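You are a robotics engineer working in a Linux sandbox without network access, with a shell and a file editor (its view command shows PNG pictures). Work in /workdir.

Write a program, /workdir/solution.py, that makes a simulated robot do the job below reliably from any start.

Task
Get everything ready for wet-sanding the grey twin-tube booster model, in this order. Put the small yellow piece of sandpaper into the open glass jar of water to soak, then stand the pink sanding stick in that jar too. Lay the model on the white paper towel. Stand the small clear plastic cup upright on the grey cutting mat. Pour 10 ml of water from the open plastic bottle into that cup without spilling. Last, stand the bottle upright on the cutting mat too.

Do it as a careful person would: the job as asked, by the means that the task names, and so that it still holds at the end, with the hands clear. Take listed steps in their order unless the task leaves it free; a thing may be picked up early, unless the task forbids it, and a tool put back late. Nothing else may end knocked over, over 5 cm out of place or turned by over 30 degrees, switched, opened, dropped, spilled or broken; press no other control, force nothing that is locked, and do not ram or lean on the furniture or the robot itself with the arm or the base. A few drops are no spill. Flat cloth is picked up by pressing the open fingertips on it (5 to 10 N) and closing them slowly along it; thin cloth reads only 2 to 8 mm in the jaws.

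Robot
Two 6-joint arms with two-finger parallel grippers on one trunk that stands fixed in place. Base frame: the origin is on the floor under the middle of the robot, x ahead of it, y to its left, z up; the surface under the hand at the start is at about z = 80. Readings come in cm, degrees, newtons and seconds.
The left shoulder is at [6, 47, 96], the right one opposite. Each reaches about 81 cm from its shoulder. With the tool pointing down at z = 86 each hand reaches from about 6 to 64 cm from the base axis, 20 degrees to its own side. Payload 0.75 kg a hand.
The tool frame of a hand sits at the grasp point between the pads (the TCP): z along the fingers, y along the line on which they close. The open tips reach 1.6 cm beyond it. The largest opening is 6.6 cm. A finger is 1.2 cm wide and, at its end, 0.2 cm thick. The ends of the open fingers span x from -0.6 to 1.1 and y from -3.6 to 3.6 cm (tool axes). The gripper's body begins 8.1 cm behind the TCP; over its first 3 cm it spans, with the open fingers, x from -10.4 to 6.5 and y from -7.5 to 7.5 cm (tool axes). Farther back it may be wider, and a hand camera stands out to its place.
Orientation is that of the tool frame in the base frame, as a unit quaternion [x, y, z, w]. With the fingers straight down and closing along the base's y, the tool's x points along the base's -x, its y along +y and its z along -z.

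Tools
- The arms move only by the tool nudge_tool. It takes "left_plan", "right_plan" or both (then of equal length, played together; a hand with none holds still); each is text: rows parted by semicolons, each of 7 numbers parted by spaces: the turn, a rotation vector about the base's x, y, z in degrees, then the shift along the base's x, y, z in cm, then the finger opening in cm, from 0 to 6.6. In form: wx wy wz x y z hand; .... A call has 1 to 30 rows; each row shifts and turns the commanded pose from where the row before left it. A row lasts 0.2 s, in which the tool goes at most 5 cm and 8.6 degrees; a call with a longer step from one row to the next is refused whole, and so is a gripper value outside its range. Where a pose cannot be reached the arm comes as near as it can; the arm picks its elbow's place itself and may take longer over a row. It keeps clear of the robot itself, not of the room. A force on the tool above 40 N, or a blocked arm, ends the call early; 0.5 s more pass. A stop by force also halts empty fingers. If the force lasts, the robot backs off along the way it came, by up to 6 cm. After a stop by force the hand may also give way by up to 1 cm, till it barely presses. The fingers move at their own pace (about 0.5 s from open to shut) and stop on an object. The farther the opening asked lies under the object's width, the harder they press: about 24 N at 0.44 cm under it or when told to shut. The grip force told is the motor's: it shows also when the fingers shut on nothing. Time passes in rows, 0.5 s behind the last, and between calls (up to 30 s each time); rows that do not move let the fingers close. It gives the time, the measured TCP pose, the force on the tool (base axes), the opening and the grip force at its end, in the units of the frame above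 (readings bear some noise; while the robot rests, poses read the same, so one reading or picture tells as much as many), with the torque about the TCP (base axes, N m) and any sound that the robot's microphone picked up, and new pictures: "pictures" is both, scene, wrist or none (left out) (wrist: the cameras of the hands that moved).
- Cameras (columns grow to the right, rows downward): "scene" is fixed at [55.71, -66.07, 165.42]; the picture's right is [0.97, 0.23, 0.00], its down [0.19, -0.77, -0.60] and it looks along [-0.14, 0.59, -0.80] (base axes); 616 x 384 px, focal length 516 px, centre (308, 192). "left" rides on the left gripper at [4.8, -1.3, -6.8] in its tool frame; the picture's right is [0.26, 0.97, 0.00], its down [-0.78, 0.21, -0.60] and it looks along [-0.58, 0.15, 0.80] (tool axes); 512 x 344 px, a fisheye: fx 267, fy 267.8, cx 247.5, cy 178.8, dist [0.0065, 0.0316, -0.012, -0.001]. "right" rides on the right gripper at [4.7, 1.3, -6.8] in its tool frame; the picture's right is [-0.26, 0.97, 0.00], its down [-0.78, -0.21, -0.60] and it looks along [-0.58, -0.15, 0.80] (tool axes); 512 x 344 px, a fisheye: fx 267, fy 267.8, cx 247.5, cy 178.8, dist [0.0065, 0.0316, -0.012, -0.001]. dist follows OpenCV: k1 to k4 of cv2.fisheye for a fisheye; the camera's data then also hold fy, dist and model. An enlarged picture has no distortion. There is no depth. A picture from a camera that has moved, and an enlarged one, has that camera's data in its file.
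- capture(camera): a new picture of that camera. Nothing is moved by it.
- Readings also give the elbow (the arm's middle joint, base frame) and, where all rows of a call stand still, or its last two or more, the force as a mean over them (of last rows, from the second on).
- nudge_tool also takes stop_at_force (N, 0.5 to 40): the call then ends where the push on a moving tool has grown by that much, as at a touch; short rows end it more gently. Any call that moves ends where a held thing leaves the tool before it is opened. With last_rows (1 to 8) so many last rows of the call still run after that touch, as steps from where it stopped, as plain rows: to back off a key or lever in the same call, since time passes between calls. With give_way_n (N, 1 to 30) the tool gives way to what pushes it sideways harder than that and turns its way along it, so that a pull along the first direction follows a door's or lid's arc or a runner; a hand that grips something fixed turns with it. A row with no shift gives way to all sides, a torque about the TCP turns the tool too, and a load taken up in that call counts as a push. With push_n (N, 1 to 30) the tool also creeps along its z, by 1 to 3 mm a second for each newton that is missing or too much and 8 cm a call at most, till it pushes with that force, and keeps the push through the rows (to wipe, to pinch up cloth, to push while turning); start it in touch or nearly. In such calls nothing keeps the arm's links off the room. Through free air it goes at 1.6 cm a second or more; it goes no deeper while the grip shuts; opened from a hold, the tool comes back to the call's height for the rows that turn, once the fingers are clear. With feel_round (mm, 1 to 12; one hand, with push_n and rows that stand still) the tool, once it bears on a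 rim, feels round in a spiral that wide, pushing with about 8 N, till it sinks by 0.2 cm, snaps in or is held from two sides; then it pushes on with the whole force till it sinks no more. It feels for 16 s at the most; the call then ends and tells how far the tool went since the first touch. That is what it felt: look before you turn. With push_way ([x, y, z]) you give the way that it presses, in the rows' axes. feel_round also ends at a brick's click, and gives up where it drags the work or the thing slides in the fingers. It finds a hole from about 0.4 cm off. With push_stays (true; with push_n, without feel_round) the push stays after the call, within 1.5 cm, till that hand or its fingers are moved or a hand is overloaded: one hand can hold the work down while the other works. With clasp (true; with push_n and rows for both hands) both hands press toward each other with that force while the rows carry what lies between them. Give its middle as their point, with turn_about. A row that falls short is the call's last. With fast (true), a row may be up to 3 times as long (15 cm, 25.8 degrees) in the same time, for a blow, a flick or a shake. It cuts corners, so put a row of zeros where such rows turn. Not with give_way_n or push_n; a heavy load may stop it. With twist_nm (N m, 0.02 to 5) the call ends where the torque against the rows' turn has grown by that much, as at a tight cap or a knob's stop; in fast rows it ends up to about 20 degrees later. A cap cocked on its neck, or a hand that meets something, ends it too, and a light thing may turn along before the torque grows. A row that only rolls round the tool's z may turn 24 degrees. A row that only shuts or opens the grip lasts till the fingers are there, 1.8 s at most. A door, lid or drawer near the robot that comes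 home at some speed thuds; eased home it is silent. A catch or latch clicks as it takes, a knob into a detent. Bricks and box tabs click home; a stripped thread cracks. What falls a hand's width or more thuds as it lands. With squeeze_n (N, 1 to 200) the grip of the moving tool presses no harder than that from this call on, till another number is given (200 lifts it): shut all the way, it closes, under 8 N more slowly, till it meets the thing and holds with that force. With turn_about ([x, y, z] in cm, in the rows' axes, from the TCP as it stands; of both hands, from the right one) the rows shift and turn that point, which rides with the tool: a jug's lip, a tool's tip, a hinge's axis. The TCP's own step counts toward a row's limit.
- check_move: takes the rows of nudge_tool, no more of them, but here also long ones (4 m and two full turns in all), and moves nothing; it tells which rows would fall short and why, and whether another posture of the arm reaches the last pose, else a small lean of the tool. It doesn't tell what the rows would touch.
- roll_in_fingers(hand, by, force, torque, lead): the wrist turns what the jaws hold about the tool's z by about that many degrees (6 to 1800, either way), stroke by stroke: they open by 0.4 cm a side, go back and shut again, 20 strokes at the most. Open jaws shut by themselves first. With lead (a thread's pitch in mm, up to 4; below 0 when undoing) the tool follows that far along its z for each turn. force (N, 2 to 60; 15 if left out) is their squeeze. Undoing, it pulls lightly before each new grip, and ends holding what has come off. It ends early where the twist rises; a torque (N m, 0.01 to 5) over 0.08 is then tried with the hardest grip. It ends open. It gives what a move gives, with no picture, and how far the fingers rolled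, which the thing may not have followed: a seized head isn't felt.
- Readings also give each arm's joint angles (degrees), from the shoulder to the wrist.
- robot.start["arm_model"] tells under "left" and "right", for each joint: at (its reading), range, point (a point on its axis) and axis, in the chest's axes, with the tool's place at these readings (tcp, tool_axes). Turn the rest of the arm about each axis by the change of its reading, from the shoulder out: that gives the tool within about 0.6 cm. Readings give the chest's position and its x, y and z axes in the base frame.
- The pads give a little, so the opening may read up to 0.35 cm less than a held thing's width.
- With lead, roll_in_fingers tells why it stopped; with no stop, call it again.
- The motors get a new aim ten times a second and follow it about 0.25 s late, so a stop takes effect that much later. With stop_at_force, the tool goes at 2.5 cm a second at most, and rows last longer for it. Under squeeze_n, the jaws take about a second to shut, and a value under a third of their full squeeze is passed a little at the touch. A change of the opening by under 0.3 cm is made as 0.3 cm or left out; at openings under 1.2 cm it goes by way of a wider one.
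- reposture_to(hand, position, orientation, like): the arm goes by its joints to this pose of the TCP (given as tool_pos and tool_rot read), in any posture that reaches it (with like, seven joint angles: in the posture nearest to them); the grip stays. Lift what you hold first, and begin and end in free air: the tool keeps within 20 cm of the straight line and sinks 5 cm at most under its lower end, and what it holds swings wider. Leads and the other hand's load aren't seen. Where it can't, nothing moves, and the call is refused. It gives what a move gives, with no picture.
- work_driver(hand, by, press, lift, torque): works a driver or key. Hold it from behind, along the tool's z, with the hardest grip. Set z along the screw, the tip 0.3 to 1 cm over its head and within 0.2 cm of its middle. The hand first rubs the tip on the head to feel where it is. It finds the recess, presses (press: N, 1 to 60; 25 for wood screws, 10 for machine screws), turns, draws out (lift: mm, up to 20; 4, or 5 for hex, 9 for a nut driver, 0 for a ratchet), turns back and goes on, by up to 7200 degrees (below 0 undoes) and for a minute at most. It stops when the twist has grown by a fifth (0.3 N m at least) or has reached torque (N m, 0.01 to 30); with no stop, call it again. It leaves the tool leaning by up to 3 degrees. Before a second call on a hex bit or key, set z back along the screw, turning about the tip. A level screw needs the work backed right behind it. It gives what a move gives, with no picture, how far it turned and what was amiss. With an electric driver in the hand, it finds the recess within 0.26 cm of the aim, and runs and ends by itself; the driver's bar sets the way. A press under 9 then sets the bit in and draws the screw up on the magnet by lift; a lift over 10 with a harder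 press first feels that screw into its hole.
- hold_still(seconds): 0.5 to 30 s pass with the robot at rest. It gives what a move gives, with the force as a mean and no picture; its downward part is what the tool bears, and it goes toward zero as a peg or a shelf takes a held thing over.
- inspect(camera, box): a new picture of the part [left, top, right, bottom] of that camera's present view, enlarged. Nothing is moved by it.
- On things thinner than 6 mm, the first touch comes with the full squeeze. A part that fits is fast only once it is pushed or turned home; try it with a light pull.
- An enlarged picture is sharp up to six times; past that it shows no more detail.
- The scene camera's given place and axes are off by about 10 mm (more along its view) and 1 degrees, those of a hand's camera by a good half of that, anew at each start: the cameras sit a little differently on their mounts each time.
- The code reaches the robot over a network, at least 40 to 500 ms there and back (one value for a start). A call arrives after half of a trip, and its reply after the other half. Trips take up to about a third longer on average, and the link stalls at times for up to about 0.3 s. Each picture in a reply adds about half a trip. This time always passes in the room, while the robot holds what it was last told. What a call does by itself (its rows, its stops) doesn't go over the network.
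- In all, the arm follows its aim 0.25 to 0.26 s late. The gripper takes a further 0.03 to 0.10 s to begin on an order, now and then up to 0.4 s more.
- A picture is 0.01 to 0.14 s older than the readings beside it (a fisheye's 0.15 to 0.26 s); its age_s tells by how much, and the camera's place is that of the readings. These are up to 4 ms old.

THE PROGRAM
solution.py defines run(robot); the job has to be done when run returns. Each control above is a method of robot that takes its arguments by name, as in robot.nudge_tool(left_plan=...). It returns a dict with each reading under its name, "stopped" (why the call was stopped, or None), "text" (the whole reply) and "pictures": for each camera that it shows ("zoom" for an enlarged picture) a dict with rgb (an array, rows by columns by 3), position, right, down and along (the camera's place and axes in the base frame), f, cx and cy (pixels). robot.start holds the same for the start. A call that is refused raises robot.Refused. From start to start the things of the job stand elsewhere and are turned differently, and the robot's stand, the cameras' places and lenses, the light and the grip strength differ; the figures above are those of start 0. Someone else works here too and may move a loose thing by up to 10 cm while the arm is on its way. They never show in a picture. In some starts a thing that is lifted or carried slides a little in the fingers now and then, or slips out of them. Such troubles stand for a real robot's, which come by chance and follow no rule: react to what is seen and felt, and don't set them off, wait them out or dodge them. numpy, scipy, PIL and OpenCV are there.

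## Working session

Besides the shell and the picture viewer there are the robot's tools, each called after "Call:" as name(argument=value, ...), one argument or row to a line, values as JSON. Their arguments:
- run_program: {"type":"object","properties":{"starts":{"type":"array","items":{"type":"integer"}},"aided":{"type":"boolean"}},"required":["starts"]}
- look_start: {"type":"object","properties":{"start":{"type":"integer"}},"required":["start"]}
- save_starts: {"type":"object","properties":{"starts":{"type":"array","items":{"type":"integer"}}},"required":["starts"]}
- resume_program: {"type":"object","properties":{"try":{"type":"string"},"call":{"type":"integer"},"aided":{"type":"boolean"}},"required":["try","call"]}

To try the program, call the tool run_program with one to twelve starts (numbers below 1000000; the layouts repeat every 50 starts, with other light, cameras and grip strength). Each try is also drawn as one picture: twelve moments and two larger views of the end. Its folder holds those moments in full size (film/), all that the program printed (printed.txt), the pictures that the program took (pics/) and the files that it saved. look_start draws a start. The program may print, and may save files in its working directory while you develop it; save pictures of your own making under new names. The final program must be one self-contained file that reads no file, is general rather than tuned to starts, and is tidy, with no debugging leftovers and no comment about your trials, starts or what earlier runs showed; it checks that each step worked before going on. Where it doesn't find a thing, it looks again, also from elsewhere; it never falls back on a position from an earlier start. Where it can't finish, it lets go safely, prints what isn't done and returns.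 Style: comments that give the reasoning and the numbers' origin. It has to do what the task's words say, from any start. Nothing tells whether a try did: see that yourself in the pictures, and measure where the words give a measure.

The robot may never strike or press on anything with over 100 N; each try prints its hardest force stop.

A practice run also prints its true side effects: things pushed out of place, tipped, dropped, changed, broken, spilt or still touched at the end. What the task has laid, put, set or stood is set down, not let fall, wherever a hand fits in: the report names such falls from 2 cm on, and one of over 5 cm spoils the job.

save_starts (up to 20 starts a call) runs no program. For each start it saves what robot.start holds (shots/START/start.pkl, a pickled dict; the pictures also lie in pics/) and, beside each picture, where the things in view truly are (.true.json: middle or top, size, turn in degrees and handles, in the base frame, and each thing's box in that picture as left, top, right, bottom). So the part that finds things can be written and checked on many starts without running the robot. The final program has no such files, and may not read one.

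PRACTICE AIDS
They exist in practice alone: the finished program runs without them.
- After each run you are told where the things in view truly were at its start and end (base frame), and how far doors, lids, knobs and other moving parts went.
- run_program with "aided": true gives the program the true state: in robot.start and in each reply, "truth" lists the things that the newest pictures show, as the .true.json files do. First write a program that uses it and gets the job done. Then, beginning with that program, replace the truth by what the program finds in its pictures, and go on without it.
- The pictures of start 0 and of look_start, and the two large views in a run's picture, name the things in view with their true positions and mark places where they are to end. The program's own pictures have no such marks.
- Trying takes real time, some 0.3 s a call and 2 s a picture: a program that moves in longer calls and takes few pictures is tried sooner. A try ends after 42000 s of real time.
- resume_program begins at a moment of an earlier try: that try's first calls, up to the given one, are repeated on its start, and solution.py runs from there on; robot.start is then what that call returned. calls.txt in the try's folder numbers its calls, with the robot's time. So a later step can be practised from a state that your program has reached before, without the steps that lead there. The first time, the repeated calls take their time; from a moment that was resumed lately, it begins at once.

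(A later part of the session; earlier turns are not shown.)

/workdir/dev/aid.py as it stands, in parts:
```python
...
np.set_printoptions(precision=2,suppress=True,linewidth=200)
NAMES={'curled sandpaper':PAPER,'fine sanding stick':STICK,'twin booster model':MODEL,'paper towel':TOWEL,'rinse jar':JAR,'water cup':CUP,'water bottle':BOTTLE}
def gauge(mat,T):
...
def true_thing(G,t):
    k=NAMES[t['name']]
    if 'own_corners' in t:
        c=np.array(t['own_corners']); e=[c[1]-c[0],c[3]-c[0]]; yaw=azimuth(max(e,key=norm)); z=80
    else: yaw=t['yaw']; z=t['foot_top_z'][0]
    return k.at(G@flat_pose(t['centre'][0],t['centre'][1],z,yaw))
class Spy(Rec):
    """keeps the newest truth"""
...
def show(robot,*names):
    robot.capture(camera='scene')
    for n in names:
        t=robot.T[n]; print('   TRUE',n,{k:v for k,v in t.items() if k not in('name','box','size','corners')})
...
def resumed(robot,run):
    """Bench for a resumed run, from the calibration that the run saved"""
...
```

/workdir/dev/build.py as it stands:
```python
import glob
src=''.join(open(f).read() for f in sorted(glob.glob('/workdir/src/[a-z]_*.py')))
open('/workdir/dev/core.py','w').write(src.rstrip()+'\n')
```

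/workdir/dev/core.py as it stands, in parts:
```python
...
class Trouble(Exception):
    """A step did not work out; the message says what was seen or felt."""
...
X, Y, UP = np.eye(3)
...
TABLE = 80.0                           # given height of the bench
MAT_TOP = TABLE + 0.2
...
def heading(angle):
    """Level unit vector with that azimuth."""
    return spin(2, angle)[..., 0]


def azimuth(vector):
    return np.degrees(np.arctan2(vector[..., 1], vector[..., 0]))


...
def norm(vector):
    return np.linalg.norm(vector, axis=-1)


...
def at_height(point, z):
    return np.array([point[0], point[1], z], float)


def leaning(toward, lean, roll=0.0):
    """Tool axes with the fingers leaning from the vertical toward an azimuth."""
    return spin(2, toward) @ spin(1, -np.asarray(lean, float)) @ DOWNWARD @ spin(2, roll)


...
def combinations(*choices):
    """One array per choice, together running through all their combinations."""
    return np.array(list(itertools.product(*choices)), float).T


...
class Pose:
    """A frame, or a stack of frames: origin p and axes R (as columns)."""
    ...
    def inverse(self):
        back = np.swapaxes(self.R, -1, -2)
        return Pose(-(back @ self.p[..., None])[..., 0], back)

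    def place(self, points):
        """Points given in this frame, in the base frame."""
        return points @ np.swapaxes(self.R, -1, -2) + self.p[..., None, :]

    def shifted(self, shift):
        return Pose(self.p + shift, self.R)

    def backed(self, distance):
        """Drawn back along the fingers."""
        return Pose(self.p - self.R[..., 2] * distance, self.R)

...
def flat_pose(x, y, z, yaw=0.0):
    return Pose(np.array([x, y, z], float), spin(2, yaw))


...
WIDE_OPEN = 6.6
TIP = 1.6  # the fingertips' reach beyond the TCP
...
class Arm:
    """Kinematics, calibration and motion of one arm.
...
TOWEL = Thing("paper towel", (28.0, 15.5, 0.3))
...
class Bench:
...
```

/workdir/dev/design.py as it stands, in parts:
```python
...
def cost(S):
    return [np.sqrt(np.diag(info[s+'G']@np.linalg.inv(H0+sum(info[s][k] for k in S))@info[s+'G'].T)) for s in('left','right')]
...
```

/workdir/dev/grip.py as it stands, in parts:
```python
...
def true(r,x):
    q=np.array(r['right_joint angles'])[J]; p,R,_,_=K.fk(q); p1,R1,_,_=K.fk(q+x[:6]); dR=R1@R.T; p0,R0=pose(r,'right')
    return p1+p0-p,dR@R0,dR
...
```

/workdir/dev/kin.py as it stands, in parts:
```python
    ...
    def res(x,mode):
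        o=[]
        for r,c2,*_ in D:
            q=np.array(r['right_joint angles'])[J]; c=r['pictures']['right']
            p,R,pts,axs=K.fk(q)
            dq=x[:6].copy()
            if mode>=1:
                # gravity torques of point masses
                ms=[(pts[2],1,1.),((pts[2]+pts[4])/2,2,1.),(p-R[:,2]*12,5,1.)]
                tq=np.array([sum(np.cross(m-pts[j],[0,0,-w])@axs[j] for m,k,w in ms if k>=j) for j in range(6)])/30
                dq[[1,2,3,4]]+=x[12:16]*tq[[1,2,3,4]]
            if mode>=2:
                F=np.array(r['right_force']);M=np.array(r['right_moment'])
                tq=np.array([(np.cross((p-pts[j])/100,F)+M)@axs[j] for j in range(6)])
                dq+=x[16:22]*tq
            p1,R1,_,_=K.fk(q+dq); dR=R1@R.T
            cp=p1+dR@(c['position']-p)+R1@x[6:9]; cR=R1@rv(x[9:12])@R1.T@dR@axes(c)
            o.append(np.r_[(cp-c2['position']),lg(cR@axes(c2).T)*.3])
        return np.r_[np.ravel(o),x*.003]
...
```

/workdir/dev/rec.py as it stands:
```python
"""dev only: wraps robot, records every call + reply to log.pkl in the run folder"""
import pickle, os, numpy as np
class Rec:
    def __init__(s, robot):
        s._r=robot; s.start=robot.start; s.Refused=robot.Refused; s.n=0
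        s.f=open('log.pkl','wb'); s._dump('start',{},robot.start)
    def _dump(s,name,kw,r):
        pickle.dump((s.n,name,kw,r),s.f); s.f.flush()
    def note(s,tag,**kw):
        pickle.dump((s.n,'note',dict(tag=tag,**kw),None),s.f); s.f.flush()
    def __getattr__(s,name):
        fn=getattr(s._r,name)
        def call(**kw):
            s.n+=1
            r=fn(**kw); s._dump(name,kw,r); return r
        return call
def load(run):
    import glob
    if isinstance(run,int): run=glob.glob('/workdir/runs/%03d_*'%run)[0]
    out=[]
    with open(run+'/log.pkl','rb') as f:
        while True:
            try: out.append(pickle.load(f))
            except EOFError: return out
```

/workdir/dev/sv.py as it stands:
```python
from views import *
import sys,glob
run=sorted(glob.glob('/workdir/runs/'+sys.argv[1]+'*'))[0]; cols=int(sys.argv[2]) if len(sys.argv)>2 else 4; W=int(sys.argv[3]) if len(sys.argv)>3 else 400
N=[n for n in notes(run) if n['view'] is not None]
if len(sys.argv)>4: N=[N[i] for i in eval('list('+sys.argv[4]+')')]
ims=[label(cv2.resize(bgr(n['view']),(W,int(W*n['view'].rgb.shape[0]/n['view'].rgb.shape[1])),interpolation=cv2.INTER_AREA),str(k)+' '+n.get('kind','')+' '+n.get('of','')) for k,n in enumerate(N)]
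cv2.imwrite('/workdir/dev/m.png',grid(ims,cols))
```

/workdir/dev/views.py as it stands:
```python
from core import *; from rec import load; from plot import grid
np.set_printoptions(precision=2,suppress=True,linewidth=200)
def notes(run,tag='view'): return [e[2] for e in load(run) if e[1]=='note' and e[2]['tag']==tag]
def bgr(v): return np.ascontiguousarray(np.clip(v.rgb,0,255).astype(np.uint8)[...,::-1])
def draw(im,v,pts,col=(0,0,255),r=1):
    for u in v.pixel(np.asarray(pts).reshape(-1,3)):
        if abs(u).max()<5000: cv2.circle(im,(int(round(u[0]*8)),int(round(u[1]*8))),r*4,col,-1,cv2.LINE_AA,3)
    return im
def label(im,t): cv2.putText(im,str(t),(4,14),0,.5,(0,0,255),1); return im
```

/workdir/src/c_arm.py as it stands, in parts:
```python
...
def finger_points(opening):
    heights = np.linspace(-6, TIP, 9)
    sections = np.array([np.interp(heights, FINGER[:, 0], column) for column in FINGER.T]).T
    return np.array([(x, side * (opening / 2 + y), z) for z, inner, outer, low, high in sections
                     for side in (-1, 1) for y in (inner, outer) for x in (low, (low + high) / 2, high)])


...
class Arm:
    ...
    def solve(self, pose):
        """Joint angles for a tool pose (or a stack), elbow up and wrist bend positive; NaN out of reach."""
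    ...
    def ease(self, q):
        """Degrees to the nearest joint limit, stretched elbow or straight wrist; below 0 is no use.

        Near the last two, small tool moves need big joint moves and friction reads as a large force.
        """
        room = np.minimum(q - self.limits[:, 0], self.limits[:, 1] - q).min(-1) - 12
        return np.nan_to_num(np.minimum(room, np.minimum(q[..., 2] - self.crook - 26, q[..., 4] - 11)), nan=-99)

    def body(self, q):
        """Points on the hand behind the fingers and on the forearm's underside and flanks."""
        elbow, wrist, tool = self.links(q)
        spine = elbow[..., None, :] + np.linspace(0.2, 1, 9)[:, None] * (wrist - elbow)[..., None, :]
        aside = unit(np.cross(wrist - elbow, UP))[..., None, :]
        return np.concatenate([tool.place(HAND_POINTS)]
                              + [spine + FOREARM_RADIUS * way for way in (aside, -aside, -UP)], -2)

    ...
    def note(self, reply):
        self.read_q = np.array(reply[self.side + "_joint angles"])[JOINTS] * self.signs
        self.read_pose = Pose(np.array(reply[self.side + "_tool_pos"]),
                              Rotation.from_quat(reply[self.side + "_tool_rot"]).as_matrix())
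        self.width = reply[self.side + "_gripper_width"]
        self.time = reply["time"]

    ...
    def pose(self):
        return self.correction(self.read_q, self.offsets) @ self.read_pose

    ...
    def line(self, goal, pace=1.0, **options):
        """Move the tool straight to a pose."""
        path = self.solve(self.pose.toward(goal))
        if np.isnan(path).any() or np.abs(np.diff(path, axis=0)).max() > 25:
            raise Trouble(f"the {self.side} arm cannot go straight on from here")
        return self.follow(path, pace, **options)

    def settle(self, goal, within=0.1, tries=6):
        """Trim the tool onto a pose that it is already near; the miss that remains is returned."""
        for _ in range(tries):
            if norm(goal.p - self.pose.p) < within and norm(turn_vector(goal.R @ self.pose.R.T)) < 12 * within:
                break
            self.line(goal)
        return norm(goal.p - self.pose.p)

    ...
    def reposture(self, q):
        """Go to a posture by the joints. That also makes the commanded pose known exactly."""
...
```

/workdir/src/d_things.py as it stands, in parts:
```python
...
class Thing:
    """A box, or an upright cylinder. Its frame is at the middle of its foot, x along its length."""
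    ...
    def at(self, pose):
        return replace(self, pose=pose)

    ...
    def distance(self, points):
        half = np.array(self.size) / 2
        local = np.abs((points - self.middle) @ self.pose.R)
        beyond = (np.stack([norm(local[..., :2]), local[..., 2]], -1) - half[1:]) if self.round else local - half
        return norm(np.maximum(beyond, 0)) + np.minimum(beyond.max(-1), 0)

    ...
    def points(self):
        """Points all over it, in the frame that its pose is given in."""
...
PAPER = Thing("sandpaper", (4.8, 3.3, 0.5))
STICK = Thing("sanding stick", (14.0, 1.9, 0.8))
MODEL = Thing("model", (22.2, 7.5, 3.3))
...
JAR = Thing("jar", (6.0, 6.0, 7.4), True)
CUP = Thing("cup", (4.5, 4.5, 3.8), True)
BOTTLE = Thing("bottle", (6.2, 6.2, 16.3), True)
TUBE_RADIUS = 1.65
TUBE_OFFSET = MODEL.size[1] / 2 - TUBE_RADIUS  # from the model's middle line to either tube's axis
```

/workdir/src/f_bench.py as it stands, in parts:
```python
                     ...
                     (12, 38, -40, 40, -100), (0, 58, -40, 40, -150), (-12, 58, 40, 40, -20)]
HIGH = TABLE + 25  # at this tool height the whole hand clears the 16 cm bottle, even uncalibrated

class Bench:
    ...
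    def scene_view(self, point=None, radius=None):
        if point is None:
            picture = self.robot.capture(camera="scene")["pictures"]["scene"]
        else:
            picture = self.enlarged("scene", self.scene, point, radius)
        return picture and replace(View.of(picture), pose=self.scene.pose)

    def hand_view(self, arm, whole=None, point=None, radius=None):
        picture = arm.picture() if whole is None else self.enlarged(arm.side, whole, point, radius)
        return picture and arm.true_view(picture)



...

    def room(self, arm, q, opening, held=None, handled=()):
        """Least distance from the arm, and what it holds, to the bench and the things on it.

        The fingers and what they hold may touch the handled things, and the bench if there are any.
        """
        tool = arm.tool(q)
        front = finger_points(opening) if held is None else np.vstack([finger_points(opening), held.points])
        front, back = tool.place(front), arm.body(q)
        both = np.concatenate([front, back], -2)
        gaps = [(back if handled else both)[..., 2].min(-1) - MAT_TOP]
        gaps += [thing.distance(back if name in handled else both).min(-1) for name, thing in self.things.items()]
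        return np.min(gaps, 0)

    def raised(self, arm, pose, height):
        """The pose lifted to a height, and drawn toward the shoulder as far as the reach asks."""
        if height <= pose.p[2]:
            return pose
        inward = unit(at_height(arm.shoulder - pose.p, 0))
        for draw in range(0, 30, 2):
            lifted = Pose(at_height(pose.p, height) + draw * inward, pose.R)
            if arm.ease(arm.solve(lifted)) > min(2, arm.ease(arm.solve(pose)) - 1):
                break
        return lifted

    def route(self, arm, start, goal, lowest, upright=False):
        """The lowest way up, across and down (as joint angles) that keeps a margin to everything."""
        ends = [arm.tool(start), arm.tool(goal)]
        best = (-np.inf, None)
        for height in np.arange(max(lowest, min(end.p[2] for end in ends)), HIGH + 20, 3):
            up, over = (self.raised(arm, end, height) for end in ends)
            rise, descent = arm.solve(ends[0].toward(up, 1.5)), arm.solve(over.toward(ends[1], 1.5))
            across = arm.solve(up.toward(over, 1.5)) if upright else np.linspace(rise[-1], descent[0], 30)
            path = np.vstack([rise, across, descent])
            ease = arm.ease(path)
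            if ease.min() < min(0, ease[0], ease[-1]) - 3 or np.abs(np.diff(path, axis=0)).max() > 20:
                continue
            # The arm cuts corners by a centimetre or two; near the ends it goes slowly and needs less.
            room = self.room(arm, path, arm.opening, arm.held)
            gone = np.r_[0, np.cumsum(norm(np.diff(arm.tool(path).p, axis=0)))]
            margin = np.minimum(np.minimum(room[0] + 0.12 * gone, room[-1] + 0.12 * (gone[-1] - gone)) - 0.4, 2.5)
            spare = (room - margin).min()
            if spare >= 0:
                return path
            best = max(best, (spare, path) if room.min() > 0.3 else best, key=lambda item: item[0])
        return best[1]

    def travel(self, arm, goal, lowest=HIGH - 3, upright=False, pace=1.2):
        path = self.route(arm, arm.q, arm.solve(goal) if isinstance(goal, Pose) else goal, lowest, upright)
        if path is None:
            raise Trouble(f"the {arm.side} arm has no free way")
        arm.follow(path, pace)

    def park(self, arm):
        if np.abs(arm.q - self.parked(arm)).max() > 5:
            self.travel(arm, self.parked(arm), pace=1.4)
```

View /workdir/dev/m1.png

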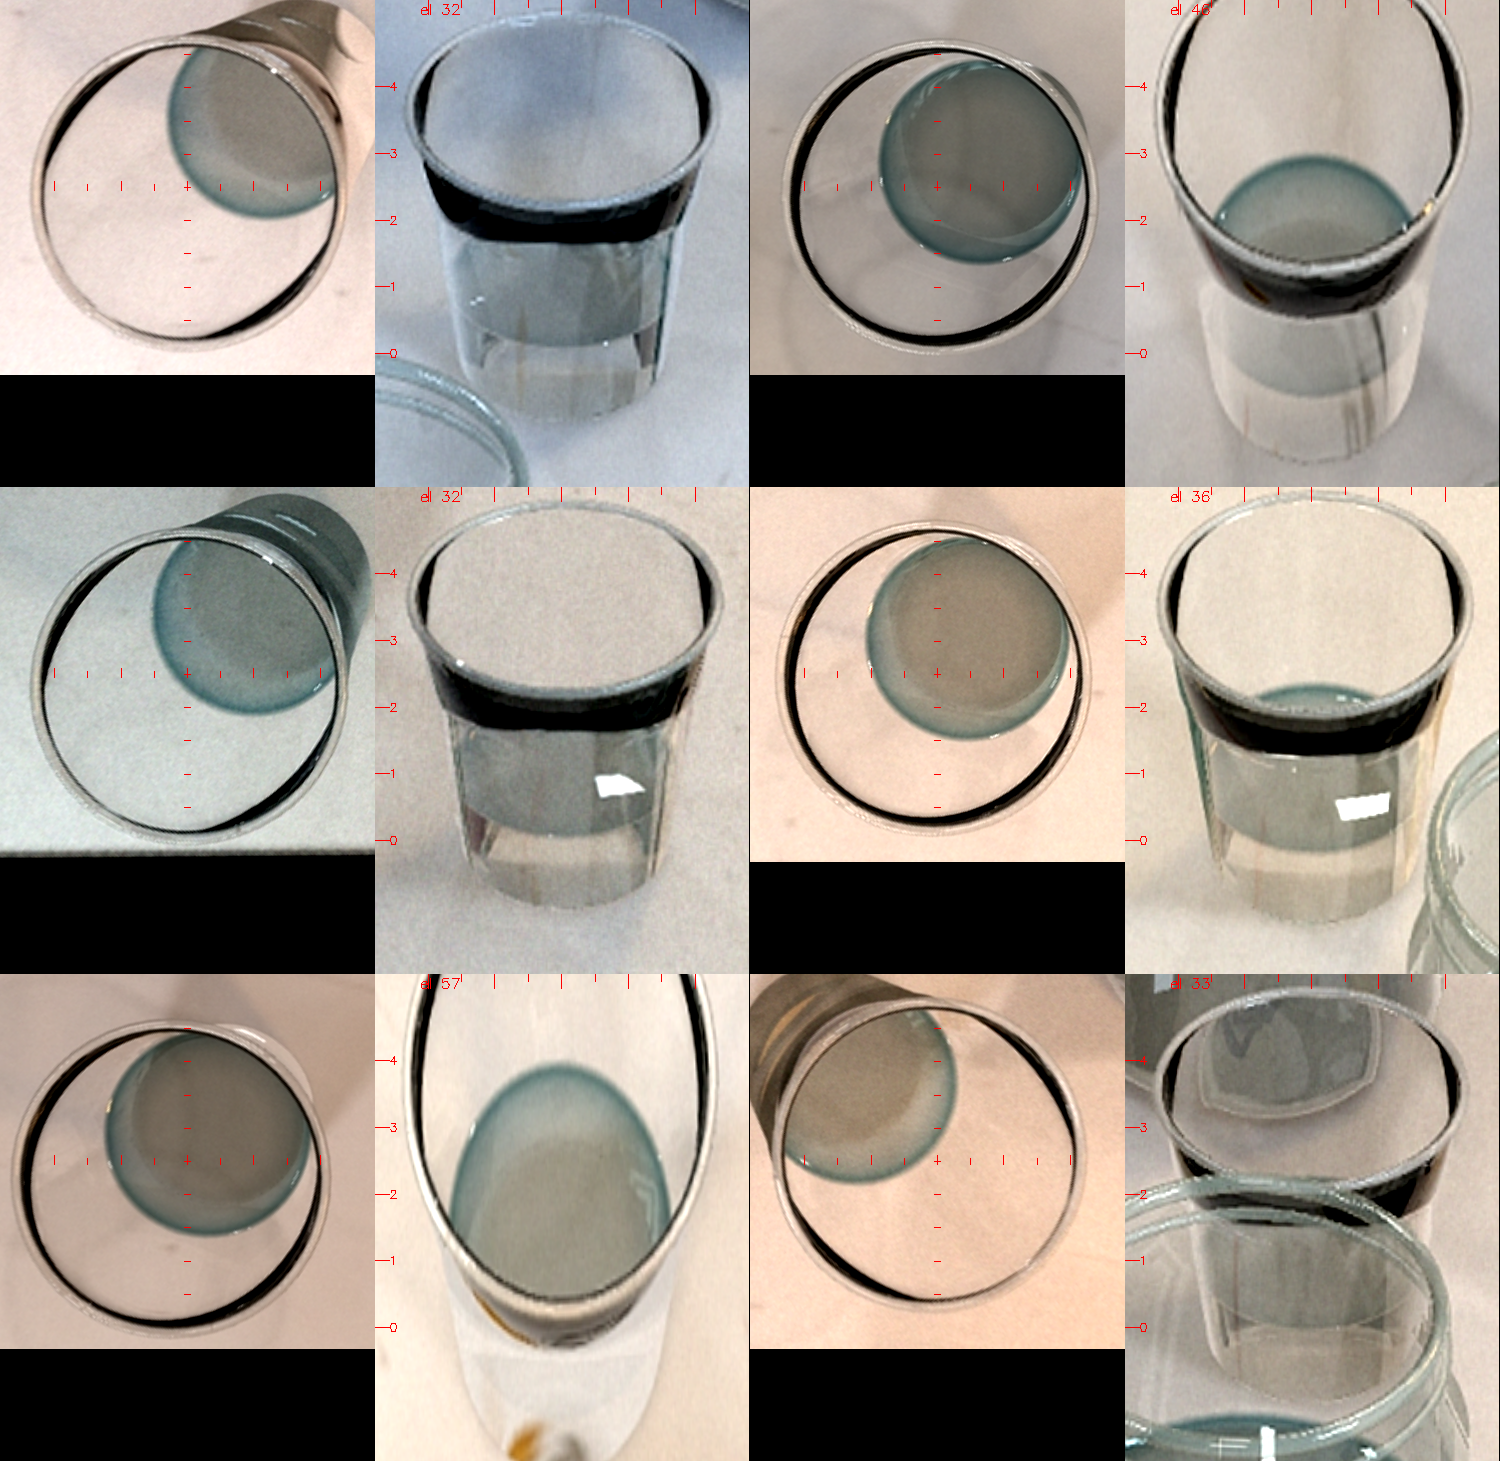

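View /workdir/dev/m2.png

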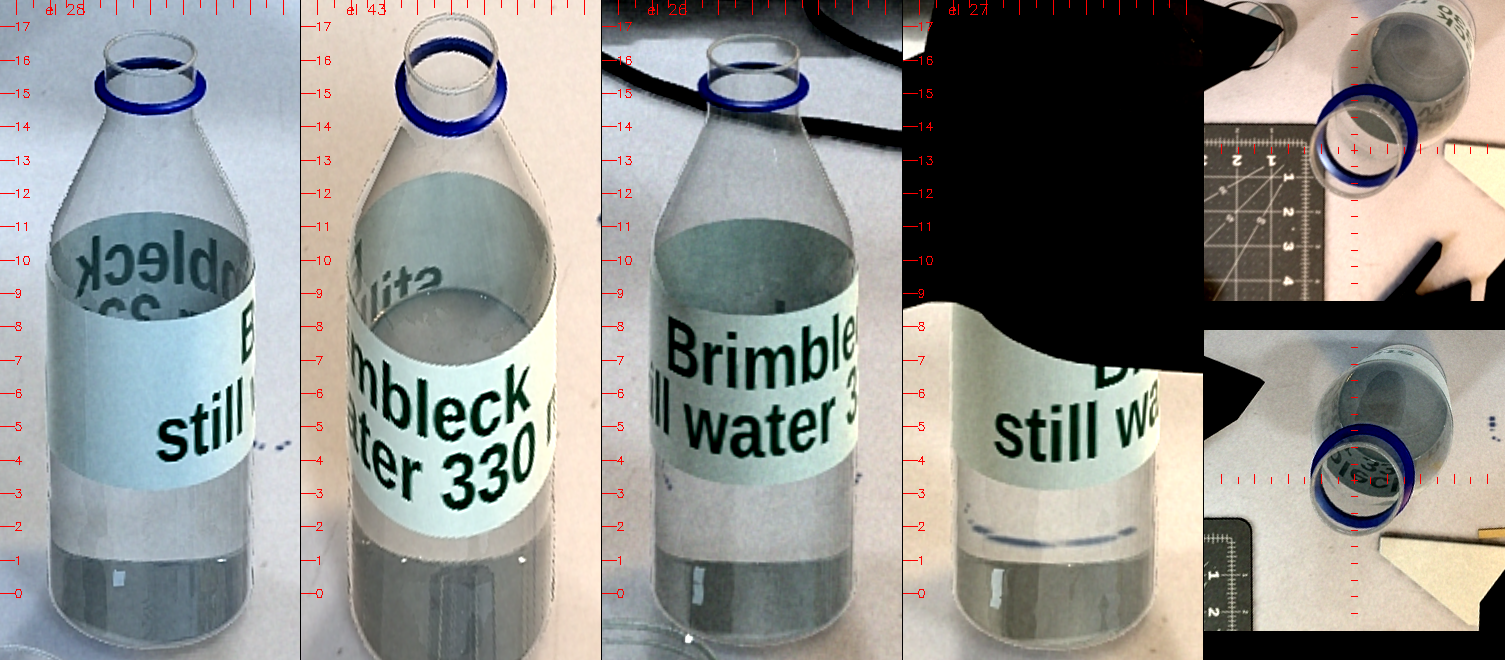

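```bash
cd /workdir && python3 - <<'E'
s=open('src/f_bench.py').read()
old=s[s.index("    def room("):s.index("    def raised(")]
new='''    def room(self, arm, q, opening, load=None, handled=()):
        """Least distance from the arm and its load (points in the tool frame) to the bench and all on it.

        Fingers and load may touch the handled things, and the bench too if there are any.
        """
        tool = arm.tool(q)
        front, back = tool.place(finger_points(opening)), arm.body(q)
        if load is not None:
            front = np.concatenate([front, tool.place(load)], -2)
        both = np.concatenate([front, back], -2)
        gaps = [(back if handled else both)[..., 2].min(-1) - MAT_TOP]
        gaps += [thing.distance(back if name in handled else both).min(-1) for name, thing in self.things.items()]
        gaps += [norm((both - each.shoulder)[..., :2]).min(-1) - ARM_BASE_RADIUS for each in self.arms]
        return np.min(gaps, 0)

    def comfort(self, arm, stages):
        """For stacks of tool poses that are to follow each other: 1 where all have room and reach to spare,
        0 or less where one touches or cannot be reached. A stage is (poses, opening, load, handled).
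        """
        postures = [arm.solve(stage[0]) for stage in stages]
        score = np.min([arm.ease(q) for q in postures], 0) / 10
        for q, (_, opening, load, handled) in zip(postures, stages):
            for some in np.array_split(np.flatnonzero(score > 0), 1 + len(score) // 500):
                room = self.room(arm, q[some], opening, None if load is None else load[some], handled)
                score[some] = np.minimum(score[some], (room - 0.2) / 1.8)
        return np.minimum(score, 1)

'''
s=s.replace(old,new)
s=s.replace("room = self.room(arm, path, arm.opening, arm.held)","room = self.room(arm, path, arm.opening, arm.held and arm.held.points)")
s=s.replace("HIGH = TABLE + 25","ARM_BASE_RADIUS = 10\nHIGH = TABLE + 25")
open('src/f_bench.py','w').write(s)
s=open('src/d_things.py').read()
s=s.replace('CUP = Thing("cup", (4.5, 4.5, 3.8), True)','CUP = Thing("cup", (4.6, 4.6, 3.8), True)')
s=s.replace('TUBE_RADIUS = 1.65','JAR_MOUTH = 2.5   # inner radius\nJAR_FLOOR = 0.45  # thickness\nTUBE_RADIUS = 1.65')
open('src/d_things.py','w').write(s)
E
cat > src/g_job.py <<'E'


# ---------------------------------------------------------------- the job

LOOK_BACK = 10.0  # from this far before a grasp the hand camera sees the thing clear of the fingers


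def tips_at(point, axes):
    """Tool poses whose lowest fingertip corner (the tips span x from 0 to 0.8) is at the point."""
    corner = np.zeros(axes.shape[:-1]) + [0, 0, TIP]
    corner[..., 0] = np.clip(0.4 - 4 * axes[..., 2, 0], 0, 0.8)
    return Pose(point - (axes @ corner[..., None])[..., 0], axes)


@dataclass
class Grasps:
    """Ways to take a thing: tool poses in its frame, each with a cost, and how the fingers are set."""
    poses: Pose
    cost: np.ndarray
    opening: float
    width: tuple      # what the fingers may read when they hold it
    squeeze: float


def lengthwise_grasps(offset, height, leans, best_lean):
    """Across a long thing, that far behind its middle, the fingers leaning toward the other end."""
    end, lean, roll = combinations((0, 180), leans, (0, 180))
    return tips_at(-offset * heading(end) + height * UP, leaning(end, lean, roll)), np.abs(lean - best_lean) / 60


def paper_grasps():
    # Pinched across its curl it folds lengthwise. Taken by one end, at a lean, it can enter the jar
    # end first: flat, its 5.8 cm diagonal would not pass the 5 cm mouth.
    return Grasps(*lengthwise_grasps(1.2, 0.0, (25, 35, 45), 45), 2.6, (0.06, 0.9), 24)


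def stick_grasps():
    # Taken near one end at a lean, so that the hand is above the jar and not level when it stands upright.
    return Grasps(*lengthwise_grasps(4.6, 0.12, (20, 30, 40), 40), 3.6, (1.4, 2.15), 12)


def model_grasps():
    # Both tubes are wider than the hand, so one finger goes into the 0.9 cm gap between them;
    # with the tips 0.7 cm below the tubes' axes it is 0.5 cm thick there.
    side, end, lean, roll = combinations((-1, 1), (0, 180), range(0, 51, 10), (0, 180))
    axes = leaning(end, lean, roll)
    grip = np.outer(side, Y) * TUBE_OFFSET + UP * TUBE_RADIUS
    return Grasps(Pose(grip - axes @ [0.4, 0, TIP - 0.8], axes), lean / 150, 3.85, (2.8, 3.6), 15)


def cup_grasps():
    # By the rim, so that it hangs level; it weighs 0.2 N with its water and is thin.
    toward, lean, roll = combinations(range(0, 360, 15), range(0, 61, 10), (0, 180))
    axes = leaning(toward, lean, roll)
    return Grasps(Pose(UP * (CUP.height - 0.2) - axes @ [0.35, 0, 0.1], axes), lean / 150, 6.4, (3.7, 4.9), 4)


def bottle_grasps():
    # From the side at the label, above the water's weight, with the camera under the hand.
    toward, lean, height = combinations(range(0, 360, 10), (65, 72, 78, 84, 90), (7.6, 8.4))
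    axes = leaning(toward, lean)
    return Grasps(Pose(np.outer(height, UP) - axes @ [0.35, 0, -0.3], axes), (90 - lean) / 150, WIDE_OPEN,
                  (5.5, 6.45), 18)


class Job:
    def __init__(self, bench):
        self.bench, self.things = bench, bench.things

    # -- planning

    def pick_comfort(self, arm, thing, grasps):
        poses = thing.pose @ grasps.poses
        return self.bench.comfort(arm, [(poses.backed(back), grasps.opening, None, [thing.name])
                                        for back in (0, 3, 6, LOOK_BACK)])

    def place_comfort(self, arm, kind, holds, goals, opening, handled=()):
        """Comfort of setting a thing down at goals, held as given, and of drawing the hand back."""
        poses, handled = goals @ holds, [kind.name, *handled]
        load = holds.inverse().place(kind.at(flat_pose(0, 0, 0)).points)
        load = np.broadcast_to(load, (len(poses.p), *load.shape[-2:]))
        return self.bench.comfort(arm, [(poses, opening, load, handled), (poses.shifted(4 * UP), opening, load, handled),
                                        (poses.backed(6), opening, None, handled)])

    def choose(self, thing, grasps, afterwards, arms):
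        """The arm and grasp that are best both for picking up and for what is to be done afterwards."""
        options = []
        for arm in arms:
            comfort = self.pick_comfort(arm, thing, grasps)
            for k in np.argsort(grasps.cost - comfort)[:60]:
                if comfort[k] > 0 and comfort[k] - grasps.cost[k] > max([-9] + [o[0] for o in options]):
                    later = afterwards(arm, grasps.poses[k])
                    if later > -5:
                        options.append((min(comfort[k], later) - grasps.cost[k], arm, grasps.poses[k]))
        if not options:
            raise Trouble(f"no hand can get at the {thing.name}")
        return max(options, key=lambda option: option[0])[1:]
E
python3 dev/build.py
cat > solution.py <<'E'
import sys; sys.path.insert(0,'/workdir/dev')
from aid import *
def run(robot):
    robot=Spy(robot); b,G=resumed(robot,'009_start3'); J=Job(b)
    a=b.right; paper=b.things['sandpaper']; jar=b.things['jar']
    snap=lambda p,r: robot.note('view',view=b.scene_view(np.array(p),r))
    gr=paper_grasps(); print(J.pick_comfort(a,paper,gr))
    a,h=J.choose(paper,gr,lambda a,h:1,[a]); g=paper.pose@h; print(h.R)
    a.opening=gr.opening
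    b.travel(a,g.backed(10))
    a.line(g.shifted(UP*1.2)); a.settle(g.shifted(UP*1.2))
    a.line(g,pace=.3,free=False); print('down',a.pose.p-g.p,robot.last['right_force'])
    snap(paper.pose.p,5)
    for w in (2.6,2.3,2,1.6,1.2,0):
        try: a.grip(w,2,push_n=5,push_way=[0,0,-1])
        except Trouble as e: print(e)
        print(a.width,a.pose.p-g.p,robot.last['right_force'],robot.last['right_finger_force'])
        if w in (1.6,0): snap(paper.pose.p,5)
    a.line(g.shifted(UP*5),.5,free=False); a.reposture(a.q); print(a.width); snap(a.pose.p,5); show(robot,'curled sandpaper')
    robot.note('view',view=b.hand_view(a))
    del b.things['sandpaper']
    a.held=Thing('sandpaper',(4.8,1.4,1.5)).at(h.inverse())
    up=h.R[2,0]<0
    toward=np.arange(0,360,15.); R=leaning(toward,15+0*toward,(180 if up else 0)+0*toward)
    P=Pose(np.zeros((24,3)),R); pts=P.place(a.held.points); mid=(pts.max(1)+pts.min(1))/2; mid[:,2]=0
    P=Pose(at_height(jar.pose.p,TABLE+7.4-1.0)-mid,R)
    c=b.comfort(a,[(P,1,None,['jar']),(P.shifted(UP*7),1,None,['jar'])]); print(c); g=P[c.argmax()]
    print('lowest',g.place(a.held.points)[:,2].min())
    over=g.shifted(UP*7.5)
    b.travel(a,over,lowest=90); a.settle(over); snap(jar.middle+UP*4,7);robot.note('view',view=b.hand_view(a))
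    a.line(g,.4,free=False); print(a.pose.p-g.p); snap(jar.middle+UP*2,6); show(robot,'curled sandpaper')
    a.grip(1.2,4); snap(jar.middle+UP*2,6); show(robot,'curled sandpaper')
    a.opening=2.2; a.line(g.backed(1),.15,free=False); snap(jar.middle+UP*2,6); show(robot,'curled sandpaper')
    a.line(g.backed(8),.4); snap(jar.middle+UP*2,6); show(robot,'curled sandpaper','rinse jar'); a.held=None; a.grip(6.6); w=b.hand_view(a); robot.note('view',view=b.hand_view(a,w,jar.middle,5))
    b.park(a)
E
```

```text
(no output)
```

Call:
resume_program(
  try="009_start3",
  call=34,
  aided=true,
)

```text
start 3: the program crashed; ended at 79 s after 3 calls; force stops 0; side effects: none; picture: runs/011_start3/film.png
truly, at the start (base frame, cm): curled sandpaper middle [33.5, -16.5, 80.2], its own corners [[33.5, -13.6, 80.0], [30.8, -17.6, 80.0], [33.6, -19.4, 80.0], [36.2, -15.4, 80.0]], 100% lying open; rinse jar middle [41.7, -13.8, 83.7], turned -61.0 degrees; fine sanding stick middle [29.0, 6.8, 80.4], turned -133.0 degrees; twin booster model middle [60.3, -10.4, 81.8], turned -126.0 degrees; paper towel middle [41.0, -37.0, 80.0], its own corners [[32.4, -23.6, 80.3], [34.1, -51.4, 80.1], [49.6, -50.5, 80.0], [47.9, -22.6, 80.3]], 100% lying open; water cup middle [45.5, -2.8, 81.9], turned 175.0 degrees; cutting mat top [67.5, -9.0, 80.2], turned -90.0 degrees; water bottle middle [38.4, 22.2, 88.1], turned 86.0 degrees; unpainted model wing middle [55.0, 22.5, 80.2], turned -95.0 degrees; cutting mat middle [67.2, -14.9, 80.1], turned -90.0 degrees; display base middle [58.0, -47.5, 81.0], turned -90.0 degrees; black clamp handle middle [62.5, 15.5, 80.7], turned to -0.0 degrees (shut 0.0, open 40.0); stirring stick middle [51.5, 32.0, 80.1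], turned -87.0 degrees; spring clamp middle [63.7, 16.7, 80.6], turned -52.0 degrees
truly, at the end (base frame, cm): curled sandpaper middle [33.5, -16.5, 80.2], its own corners [[33.5, -13.6, 80.0], [30.8, -17.6, 80.0], [33.6, -19.4, 80.0], [36.2, -15.4, 80.0]], 100% lying open; rinse jar middle [41.7, -13.8, 83.7], turned -61.0 degrees; fine sanding stick middle [29.0, 6.8, 80.4], turned -133.0 degrees; twin booster model middle [60.3, -10.4, 81.8], turned -126.0 degrees; paper towel middle [41.0, -37.0, 80.0], its own corners [[32.4, -23.6, 80.3], [34.1, -51.4, 80.1], [49.6, -50.5, 80.0], [47.9, -22.6, 80.3]], 100% lying open; water cup middle [45.5, -2.8, 81.9], turned 175.0 degrees; cutting mat top [67.5, -9.0, 80.2], turned -90.0 degrees; water bottle middle [38.4, 22.2, 88.1], turned 86.0 degrees; paint shaker plug middle [35.0, 65.3, 88.0], turned 0.0 degrees; reflector lamp plug middle [46.5, 65.3, 88.0], turned 0.0 degrees; paint shaker cord middle [46.6, 55.4, 80.7]; stirring stick middle [51.5, 32.0, 80.1], turned -87.0 degrees; shaker switch middle [59.8, 41.6, 83.2], turned to -13.0 degrees (shut -13.0, open 13.0); reflector lamp cord middle [50.8, 60.9, 80.9]; coarse sanding stick middle [57.5, 37.0, 80.4], turned -93.0 degrees; display base middle [58.0, -47.5, 81.0], turned -90.0 degrees
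truly, parts that move: black clamp handle turns from 0 (shut) to 40 (open) degrees: -0 at the start, -0 to -0 on the way, -0 at the end; shaker switch turns from -13 (shut) to 13 (open) degrees: -13 at the start, -13 to -13 on the way, -13 at the end
[-1.24 -1.07 -1.28 -2.47 -9.9  -9.9  -1.57 -0.   -0.52 -0.49 -0.66 -0.27]
Traceback (most recent call last):
  File "solution.py", line 8, in run
    a,h=J.choose(paper,gr,lambda a,h:1,[a]); g=paper.pose@h; print(h.R)
        ~~~~~~~~^^^^^^^^^^^^^^^^^^^^^^^^^^^
  File "/workdir/dev/core.py", line 871, in choose
    raise Trouble(f"no hand can get at the {thing.name}")
core.Trouble: no hand can get at the sandpaper
```

```bash
cd /workdir && cat > dev/off.py <<'E'
"""offline bench from the saved truth (no robot)"""
from aid import *
import json
class Fake: pass
_st=None
def truth(s):
    T={}
    for c in ['left','right','scene']:
        for t in json.load(open(f'/workdir/shots/{s}/pics/000_{c}.true.json'))['things']:
            if 'centre' in t: T[t['name']]=t
    return T
def offline(s):
    global _st
    if _st is None:
        with open('/workdir/runs/009_start3/log.pkl','rb') as f: _st=pickle.load(f)[3]
    r=Fake(); r.start=_st; T=truth(s)
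    b=Bench.__new__(Bench); b.robot=r; b.left,b.right=b.arms=Arm(r,'left'),Arm(r,'right')
    c=np.array(T['twin booster model']['centre'])+[6.9,-4.6,0]; b.mat=flat_pose(c[0],c[1],80.2)
    I=flat_pose(0,0,0); b.things={k.name:true_thing(I,T[n]) for n,k in NAMES.items() if n in T and k is not TOWEL}
    b.towel=TOWEL.at(flat_pose(c[0]-26.2,c[1]-22.1,80,93.5))
    return b
E
cd dev && cat > t3.py <<'E'
from off import *
b=offline(3); J=Job(b); p=b.things['sandpaper']; a=b.right
gr=Grasps(*lengthwise_grasps(1.2,0,(0,10,20,30,45),45),2.6,0,0)
P=p.pose@gr.poses
for k in range(len(P.p)):
    q=a.solve(P[k]); q2=a.solve(P[k].backed(10))
    print(azimuth(P.R[k][:,2]).round(),np.degrees(np.arccos(-P.R[k][2,2])).round(),q.round(),a.ease(q).round(),a.ease(q2).round(),b.room(a,q,2.6,None,['sandpaper']).round(1))
E
python3 t3.py
```

```text
0.0 0.0 [ 48.  26. 103.   0.  51. 172.] -9.0 -9.0 0.3
0.0 0.0 [ 48.  27. 101.   0.  52.  -8.] 31.0 40.0 -0.2
-124.0 10.0 [ 49.  31.  94.  -1.  65. 173.] -10.0 -10.0 -0.3
-124.0 10.0 [49. 33. 92. -1. 66. -6.] 25.0 31.0 -0.8
-124.0 20.0 [ 49.  38.  83.  -2.  79. 174.] -11.0 -11.0 -1.0
-124.0 20.0 [49. 39. 81. -2. 80. -6.] 19.0 15.0 -1.5
-124.0 30.0 [ 50.  46.  72.  -3.  93. 174.] -11.0 -11.0 -1.8
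-124.0 30.0 [50. 47. 69. -3. 94. -6.] 11.0 -4.0 -1.7
-124.0 45.0 [ 50.  59.  52.  -4. 114. 174.] -11.0 -99.0 -1.8
-124.0 45.0 [ 50.  61.  48.  -4. 115.  -6.] -3.0 -99.0 -1.8
0.0 0.0 [ 48.  24. 107.   0.  49.  -8.] 34.0 44.0 1.6
0.0 0.0 [ 48.  23. 109.   0.  49. 172.] -9.0 -9.0 1.2
56.0 10.0 [ 47.  19. 115.   3.  36. -11.] 25.0 41.0 2.7
56.0 10.0 [ 47.  18. 117.   3.  35. 169.] -6.0 -6.0 2.5
56.0 20.0 [ 46.  16. 124.   9.  21. -18.] 10.0 27.0 4.1
56.0 20.0 [ 46.  15. 126.  10.  20. 161.] 2.0 -1.0 3.9
56.0 30.0 [ 45.  14. 132.  47.   8. -56.] -3.0 12.0 4.4
56.0 30.0 [ 45.  13. 133.  56.   7. 114.] -4.0 11.0 3.8
56.0 45.0 [  43.   15.  142.  156.   23. -167.] -4.0 3.0 1.9
56.0 45.0 [ 43.  16. 143. 157.  25.  12.] 6.0 4.0 -0.3
```

```bash
cd /workdir && python3 - <<'E'
s=open('src/g_job.py').read()
s=s.replace("lengthwise_grasps(1.2, 0.0, (25, 35, 45), 45)","lengthwise_grasps(1.4, 0.0, range(0, 41, 5), 40)")
s+='''
    def best(self, comfort, cost):
        """Index and worth of the best option; the worth is far below 0 where none can be done."""
        worth = np.where(comfort > 0, comfort - cost, -9)
        return worth.argmax(), worth.max()

    # -- sandpaper into the jar

    def paper_goal(self, arm, hold):
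        """The tool pose that takes the folded paper deepest into the jar, end first."""
        jar, paper = self.things[JAR.name], FOLDED_PAPER.at(hold.inverse())
        toward, lean = combinations(range(0, 360, 15), range(0, 41, 5))
        # The hand leans the other way from how it took the paper, which steepens that by both leans.
        axes = leaning(toward, lean, 180 if hold.R[0, 0] * hold.inverse().p[0] > 0 else 0)
        hanging = Pose(np.zeros((len(axes), 3)), axes).place(paper.points)
        middle = (hanging.max(1) + hanging.min(1)) / 2 * [1, 1, 0] + hanging.min(1) * UP
        drop = np.full(len(axes), 9.0)
        for height in np.arange(4, 0.2, -0.25):
            poses = Pose(jar.pose.p + (JAR_FLOOR + height) * UP - middle, axes)
            fingers = poses.place(finger_points(1.2)) - jar.pose.p
            clear = np.maximum(JAR_MOUTH - norm(fingers[..., :2]), fingers[..., 2] - JAR.height).min(1) > 0.2
            drop[clear] = height
        poses = Pose(jar.pose.p + np.outer(JAR_FLOOR + drop, UP) - middle, axes)
        comfort = self.bench.comfort(arm, [(poses.shifted(up * UP), 2.5, None, [JAR.name]) for up in (0, 4, 8)])
        k, worth = self.best(comfort * (drop < 9), drop / 4 + np.ptp(hanging[..., :2], axis=1).max(1) / 50)
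        return poses[k], worth
'''
open('src/g_job.py','w').write(s)
s=open('src/d_things.py').read()
s=s.replace('STICK = Thing','FOLDED_PAPER = Thing(PAPER.name, (4.8, 1.2, 1.5))\nSTICK = Thing')
open('src/d_things.py','w').write(s)
E
python3 dev/build.py; cd dev; cat > t3.py <<'E'
from off import *
import time
for s in range(0,35,2):
    t0=time.time()
    b=offline(s); J=Job(b); p=b.things['sandpaper']
    a,h=J.choose(p,paper_grasps(),lambda a,h:J.paper_goal(a,h)[1],b.arms)
    g,w=J.paper_goal(a,h); P=(g@h.inverse())
    print(s,a.side,h.R[:,2],h.R[0,0].round(),'slope',np.degrees(np.arcsin(P.R[2,0])).round(),'low',FOLDED_PAPER.at(P).points[:,2].min().round(1),round(w,2),a.solve(g).round(),round(time.time()-t0,1))
E
python3 t3.py
```

```text
Traceback (most recent call last):
  File "/workdir/dev/t3.py", line 6, in <module>
    a,h=J.choose(p,paper_grasps(),lambda a,h:J.paper_goal(a,h)[1],b.arms)
        ~~~~~~~~^^^^^^^^^^^^^^^^^^^^^^^^^^^^^^^^^^^^^^^^^^^^^^^^^^^^^^^^^
  File "/workdir/dev/core.py", line 872, in choose
    raise Trouble(f"no hand can get at the {thing.name}")
core.Trouble: no hand can get at the sandpaper
```

```bash
cd /workdir && sed -i 's/180 if hold.R\[0, 0\] \* hold.inverse().p\[0\] > 0 else 0/180 if paper.pose.p[0] < 0 else 0/' src/g_job.py && python3 dev/build.py; cd dev; python3 t3.py || python3 -c "
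from off import *
b=offline(0); J=Job(b); p=b.things['sandpaper']; gr=paper_grasps(); c=J.pick_comfort(b.right,p,gr); print(c)
for k in np.flatnonzero(c>0): print(k,J.paper_goal(b.right,gr.poses[k])[1])"
```

```text
0 right [-0.26  0.   -0.97] 1.0 slope 30.0 low 83.0 0.28 [  55.   23.   99.   -9.   45. -150.] 1.0
2 right [-0.26  0.   -0.97] 1.0 slope 30.0 low 83.0 0.28 [ 46.  46.  58.  11.  66. 132.] 0.6
4 right [ 0.26  0.   -0.97] 1.0 slope -40.0 low 82.7 0.35 [40. 26. 96.  4. 34. -8.] 1.7
6 right [-0.17  0.   -0.98] 1.0 slope 25.0 low 83.2 0.23 [30. 29. 89. 16. 67. 69.] 1.0
8 right [-0.26  0.   -0.97] 1.0 slope 30.0 low 83.0 0.29 [36. 39. 70. 15. 74. 76.] 1.4
10 right [-0.26  0.   -0.97] 1.0 slope 30.0 low 83.0 0.29 [50. 28. 90. 17. 62. 87.] 1.1
12 right [ 0.34  0.   -0.94] 1.0 slope -40.0 low 82.2 0.48 [ 63.  16. 111. -11.  34.  26.] 1.4
14 right [ 0.26  0.   -0.97] 1.0 slope -40.0 low 82.7 0.35 [53. 26. 95. -6. 34. 12.] 2.0
16 right [-0.26  0.   -0.97] 1.0 slope 30.0 low 83.0 0.29 [43. 44. 62. 16. 75. 84.] 1.5
18 right [ 0.26  0.   -0.97] 1.0 slope -40.0 low 82.7 0.35 [44. 31. 87.  1. 37. -2.] 1.5
20 right [-0.26  0.   -0.97] 1.0 slope 30.0 low 83.0 0.29 [53. 28. 90. 17. 61. 89.] 1.3
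22 right [-0.26  0.   -0.97] -1.0 slope 40.0 low 82.7 0.35 [ 27.  25.  96.  13.  35. -27.] 1.6
24 right [-0.26  0.   -0.97] 1.0 slope 30.0 low 83.0 0.29 [39. 32. 84. 16. 67. 77.] 1.0
26 right [-0.26  0.   -0.97] -1.0 slope 40.0 low 82.7 0.35 [ 34.  25.  97.   8.  34. -17.] 1.7
28 right [-0.17  0.   -0.98] 1.0 slope 25.0 low 83.2 0.23 [28. 32. 83. 15. 70. 67.] 1.5
30 right [-0.42  0.   -0.91] 1.0 slope 40.0 low 82.4 0.42 [40. 45. 59. 15. 77. 82.] 1.1
32 right [ 0.26  0.   -0.97] 1.0 slope -40.0 low 82.7 0.35 [46. 27. 93. -1. 35.  1.] 2.0
34 right [-0.26  0.   -0.97] -1.0 slope 40.0 low 82.7 0.35 [41. 25. 98.  3. 33. -7.] 2.1
```

```bash
cd /workdir && cat > solution.py <<'E'
import sys; sys.path.insert(0,'/workdir/dev')
from aid import *
def run(robot):
    robot=Spy(robot); b,G=resumed(robot,'009_start3'); J=Job(b)
    a=b.right; paper=b.things['sandpaper']; jar=b.things['jar']
    snap=lambda p,r: robot.note('view',view=b.scene_view(np.array(p),r))
    gr=paper_grasps()
    a,h=J.choose(paper,gr,lambda a,h:J.paper_goal(a,h)[1],[a]); g=paper.pose@h; print(h.R[:,2])
    a.opening=gr.opening
    b.travel(a,g.backed(10))
    a.line(g.shifted(UP*1.2)); a.settle(g.shifted(UP*1.2))
    a.line(g,pace=.3,free=False); print('down',a.pose.p-g.p,robot.last['right_force'])
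    snap(paper.pose.p,5)
    for w in (2.6,2.3,2,1.6,1.2,0):
        try: a.grip(w,2,push_n=5,push_way=[0,0,-1])
        except Trouble as e: print(e)
        print(a.width,a.pose.p-g.p,robot.last['right_force'],robot.last['right_finger_force'])
        if w in (0,): snap(paper.pose.p,5)
    a.line(g.shifted(UP*5),.5,free=False); a.reposture(a.q); print(a.width); snap(a.pose.p,5); show(robot,'curled sandpaper')
    robot.note('view',view=b.hand_view(a))
    del b.things['sandpaper']
    a.held=FOLDED_PAPER.at(h.inverse())
    g,w=J.paper_goal(a,h); pts=g.place(a.held.points); low=pts[pts[:,2].argmin()]
    print('lowest',low-jar.pose.p)
    over=g.shifted(UP*(88.6-low[2])-at_height(low-jar.pose.p,0)*.5)
    b.travel(a,over,lowest=90); a.settle(over); snap(jar.middle+UP*4,7);robot.note('view',view=b.hand_view(a))
    a.line(g,.3,free=False); print(a.pose.p-g.p); snap(jar.middle+UP*2,6); show(robot,'curled sandpaper')
    a.grip(1.2,4); snap(jar.middle+UP*2,6); show(robot,'curled sandpaper')
    a.opening=2.2; a.line(g.backed(1),.15,free=False); snap(jar.middle+UP*2,6); show(robot,'curled sandpaper')
    a.line(g.backed(8),.4); snap(jar.middle+UP*2,6); show(robot,'curled sandpaper','rinse jar'); a.held=None; a.grip(6.6); w=b.hand_view(a); robot.note('view',view=b.hand_view(a,w,jar.middle,5))
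    b.park(a)
E
```

```text
(no output)
```

Call:
resume_program(
  try="009_start3",
  call=34,
  aided=true,
)

```text
start 3: the program crashed; ended at 79 s after 3 calls; force stops 0; side effects: none; picture: runs/012_start3/film.png
truly, at the start (base frame, cm): curled sandpaper middle [33.5, -16.5, 80.2], its own corners [[33.5, -13.6, 80.0], [30.8, -17.6, 80.0], [33.6, -19.4, 80.0], [36.2, -15.4, 80.0]], 100% lying open; rinse jar middle [41.7, -13.8, 83.7], turned -61.0 degrees; fine sanding stick middle [29.0, 6.8, 80.4], turned -133.0 degrees; twin booster model middle [60.3, -10.4, 81.8], turned -126.0 degrees; paper towel middle [41.0, -37.0, 80.0], its own corners [[32.4, -23.6, 80.3], [34.1, -51.4, 80.1], [49.6, -50.5, 80.0], [47.9, -22.6, 80.3]], 100% lying open; water cup middle [45.5, -2.8, 81.9], turned 175.0 degrees; cutting mat top [67.5, -9.0, 80.2], turned -90.0 degrees; water bottle middle [38.4, 22.2, 88.1], turned 86.0 degrees; unpainted model wing middle [55.0, 22.5, 80.2], turned -95.0 degrees; cutting mat middle [67.2, -14.9, 80.1], turned -90.0 degrees; display base middle [58.0, -47.5, 81.0], turned -90.0 degrees; black clamp handle middle [62.5, 15.5, 80.7], turned to -0.0 degrees (shut 0.0, open 40.0); stirring stick middle [51.5, 32.0, 80.1], turned -87.0 degrees; spring clamp middle [63.7, 16.7, 80.6], turned -52.0 degrees
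truly, at the end (base frame, cm): curled sandpaper middle [33.5, -16.5, 80.2], its own corners [[33.5, -13.6, 80.0], [30.8, -17.6, 80.0], [33.6, -19.4, 80.0], [36.2, -15.4, 80.0]], 100% lying open; rinse jar middle [41.7, -13.8, 83.7], turned -61.0 degrees; fine sanding stick middle [29.0, 6.8, 80.4], turned -133.0 degrees; twin booster model middle [60.3, -10.4, 81.8], turned -126.0 degrees; paper towel middle [41.0, -37.0, 80.0], its own corners [[32.4, -23.6, 80.3], [34.1, -51.4, 80.1], [49.6, -50.5, 80.0], [47.9, -22.6, 80.3]], 100% lying open; water cup middle [45.5, -2.8, 81.9], turned 175.0 degrees; cutting mat top [67.5, -9.0, 80.2], turned -90.0 degrees; water bottle middle [38.4, 22.2, 88.1], turned 86.0 degrees; paint shaker plug middle [35.0, 65.3, 88.0], turned 0.0 degrees; reflector lamp plug middle [46.5, 65.3, 88.0], turned 0.0 degrees; paint shaker cord middle [46.6, 55.4, 80.7]; stirring stick middle [51.5, 32.0, 80.1], turned -87.0 degrees; shaker switch middle [59.8, 41.6, 83.2], turned to -13.0 degrees (shut -13.0, open 13.0); reflector lamp cord middle [50.8, 60.9, 80.9]; coarse sanding stick middle [57.5, 37.0, 80.4], turned -93.0 degrees; display base middle [58.0, -47.5, 81.0], turned -90.0 degrees
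truly, parts that move: black clamp handle turns from 0 (shut) to 40 (open) degrees: -0 at the start, -0 to -0 on the way, -0 at the end; shaker switch turns from -13 (shut) to 13 (open) degrees: -13 at the start, -13 to -13 on the way, -13 at the end
[-0.26  0.   -0.97]
Traceback (most recent call last):
  File "solution.py", line 10, in run
    b.travel(a,g.backed(10))
    ~~~~~~~~^^^^^^^^^^^^^^^^
  File "/workdir/dev/core.py", line 771, in travel
    raise Trouble(f"the {arm.side} arm has no free way")
core.Trouble: the right arm has no free way
```

```bash
cd /workdir/dev && python3 sv.py 012 4 450
```

```text
Traceback (most recent call last):
  File "/workdir/dev/sv.py", line 7, in <module>
    cv2.imwrite('/workdir/dev/m.png',grid(ims,cols))
                                     ~~~~^^^^^^^^^^
  File "/workdir/dev/plot.py", line 17, in grid
    h=max(i.shape[0] for i in ims);w=max(i.shape[1] for i in ims); rows=(len(ims)+cols-1)//cols
ValueError: max() iterable argument is empty
```

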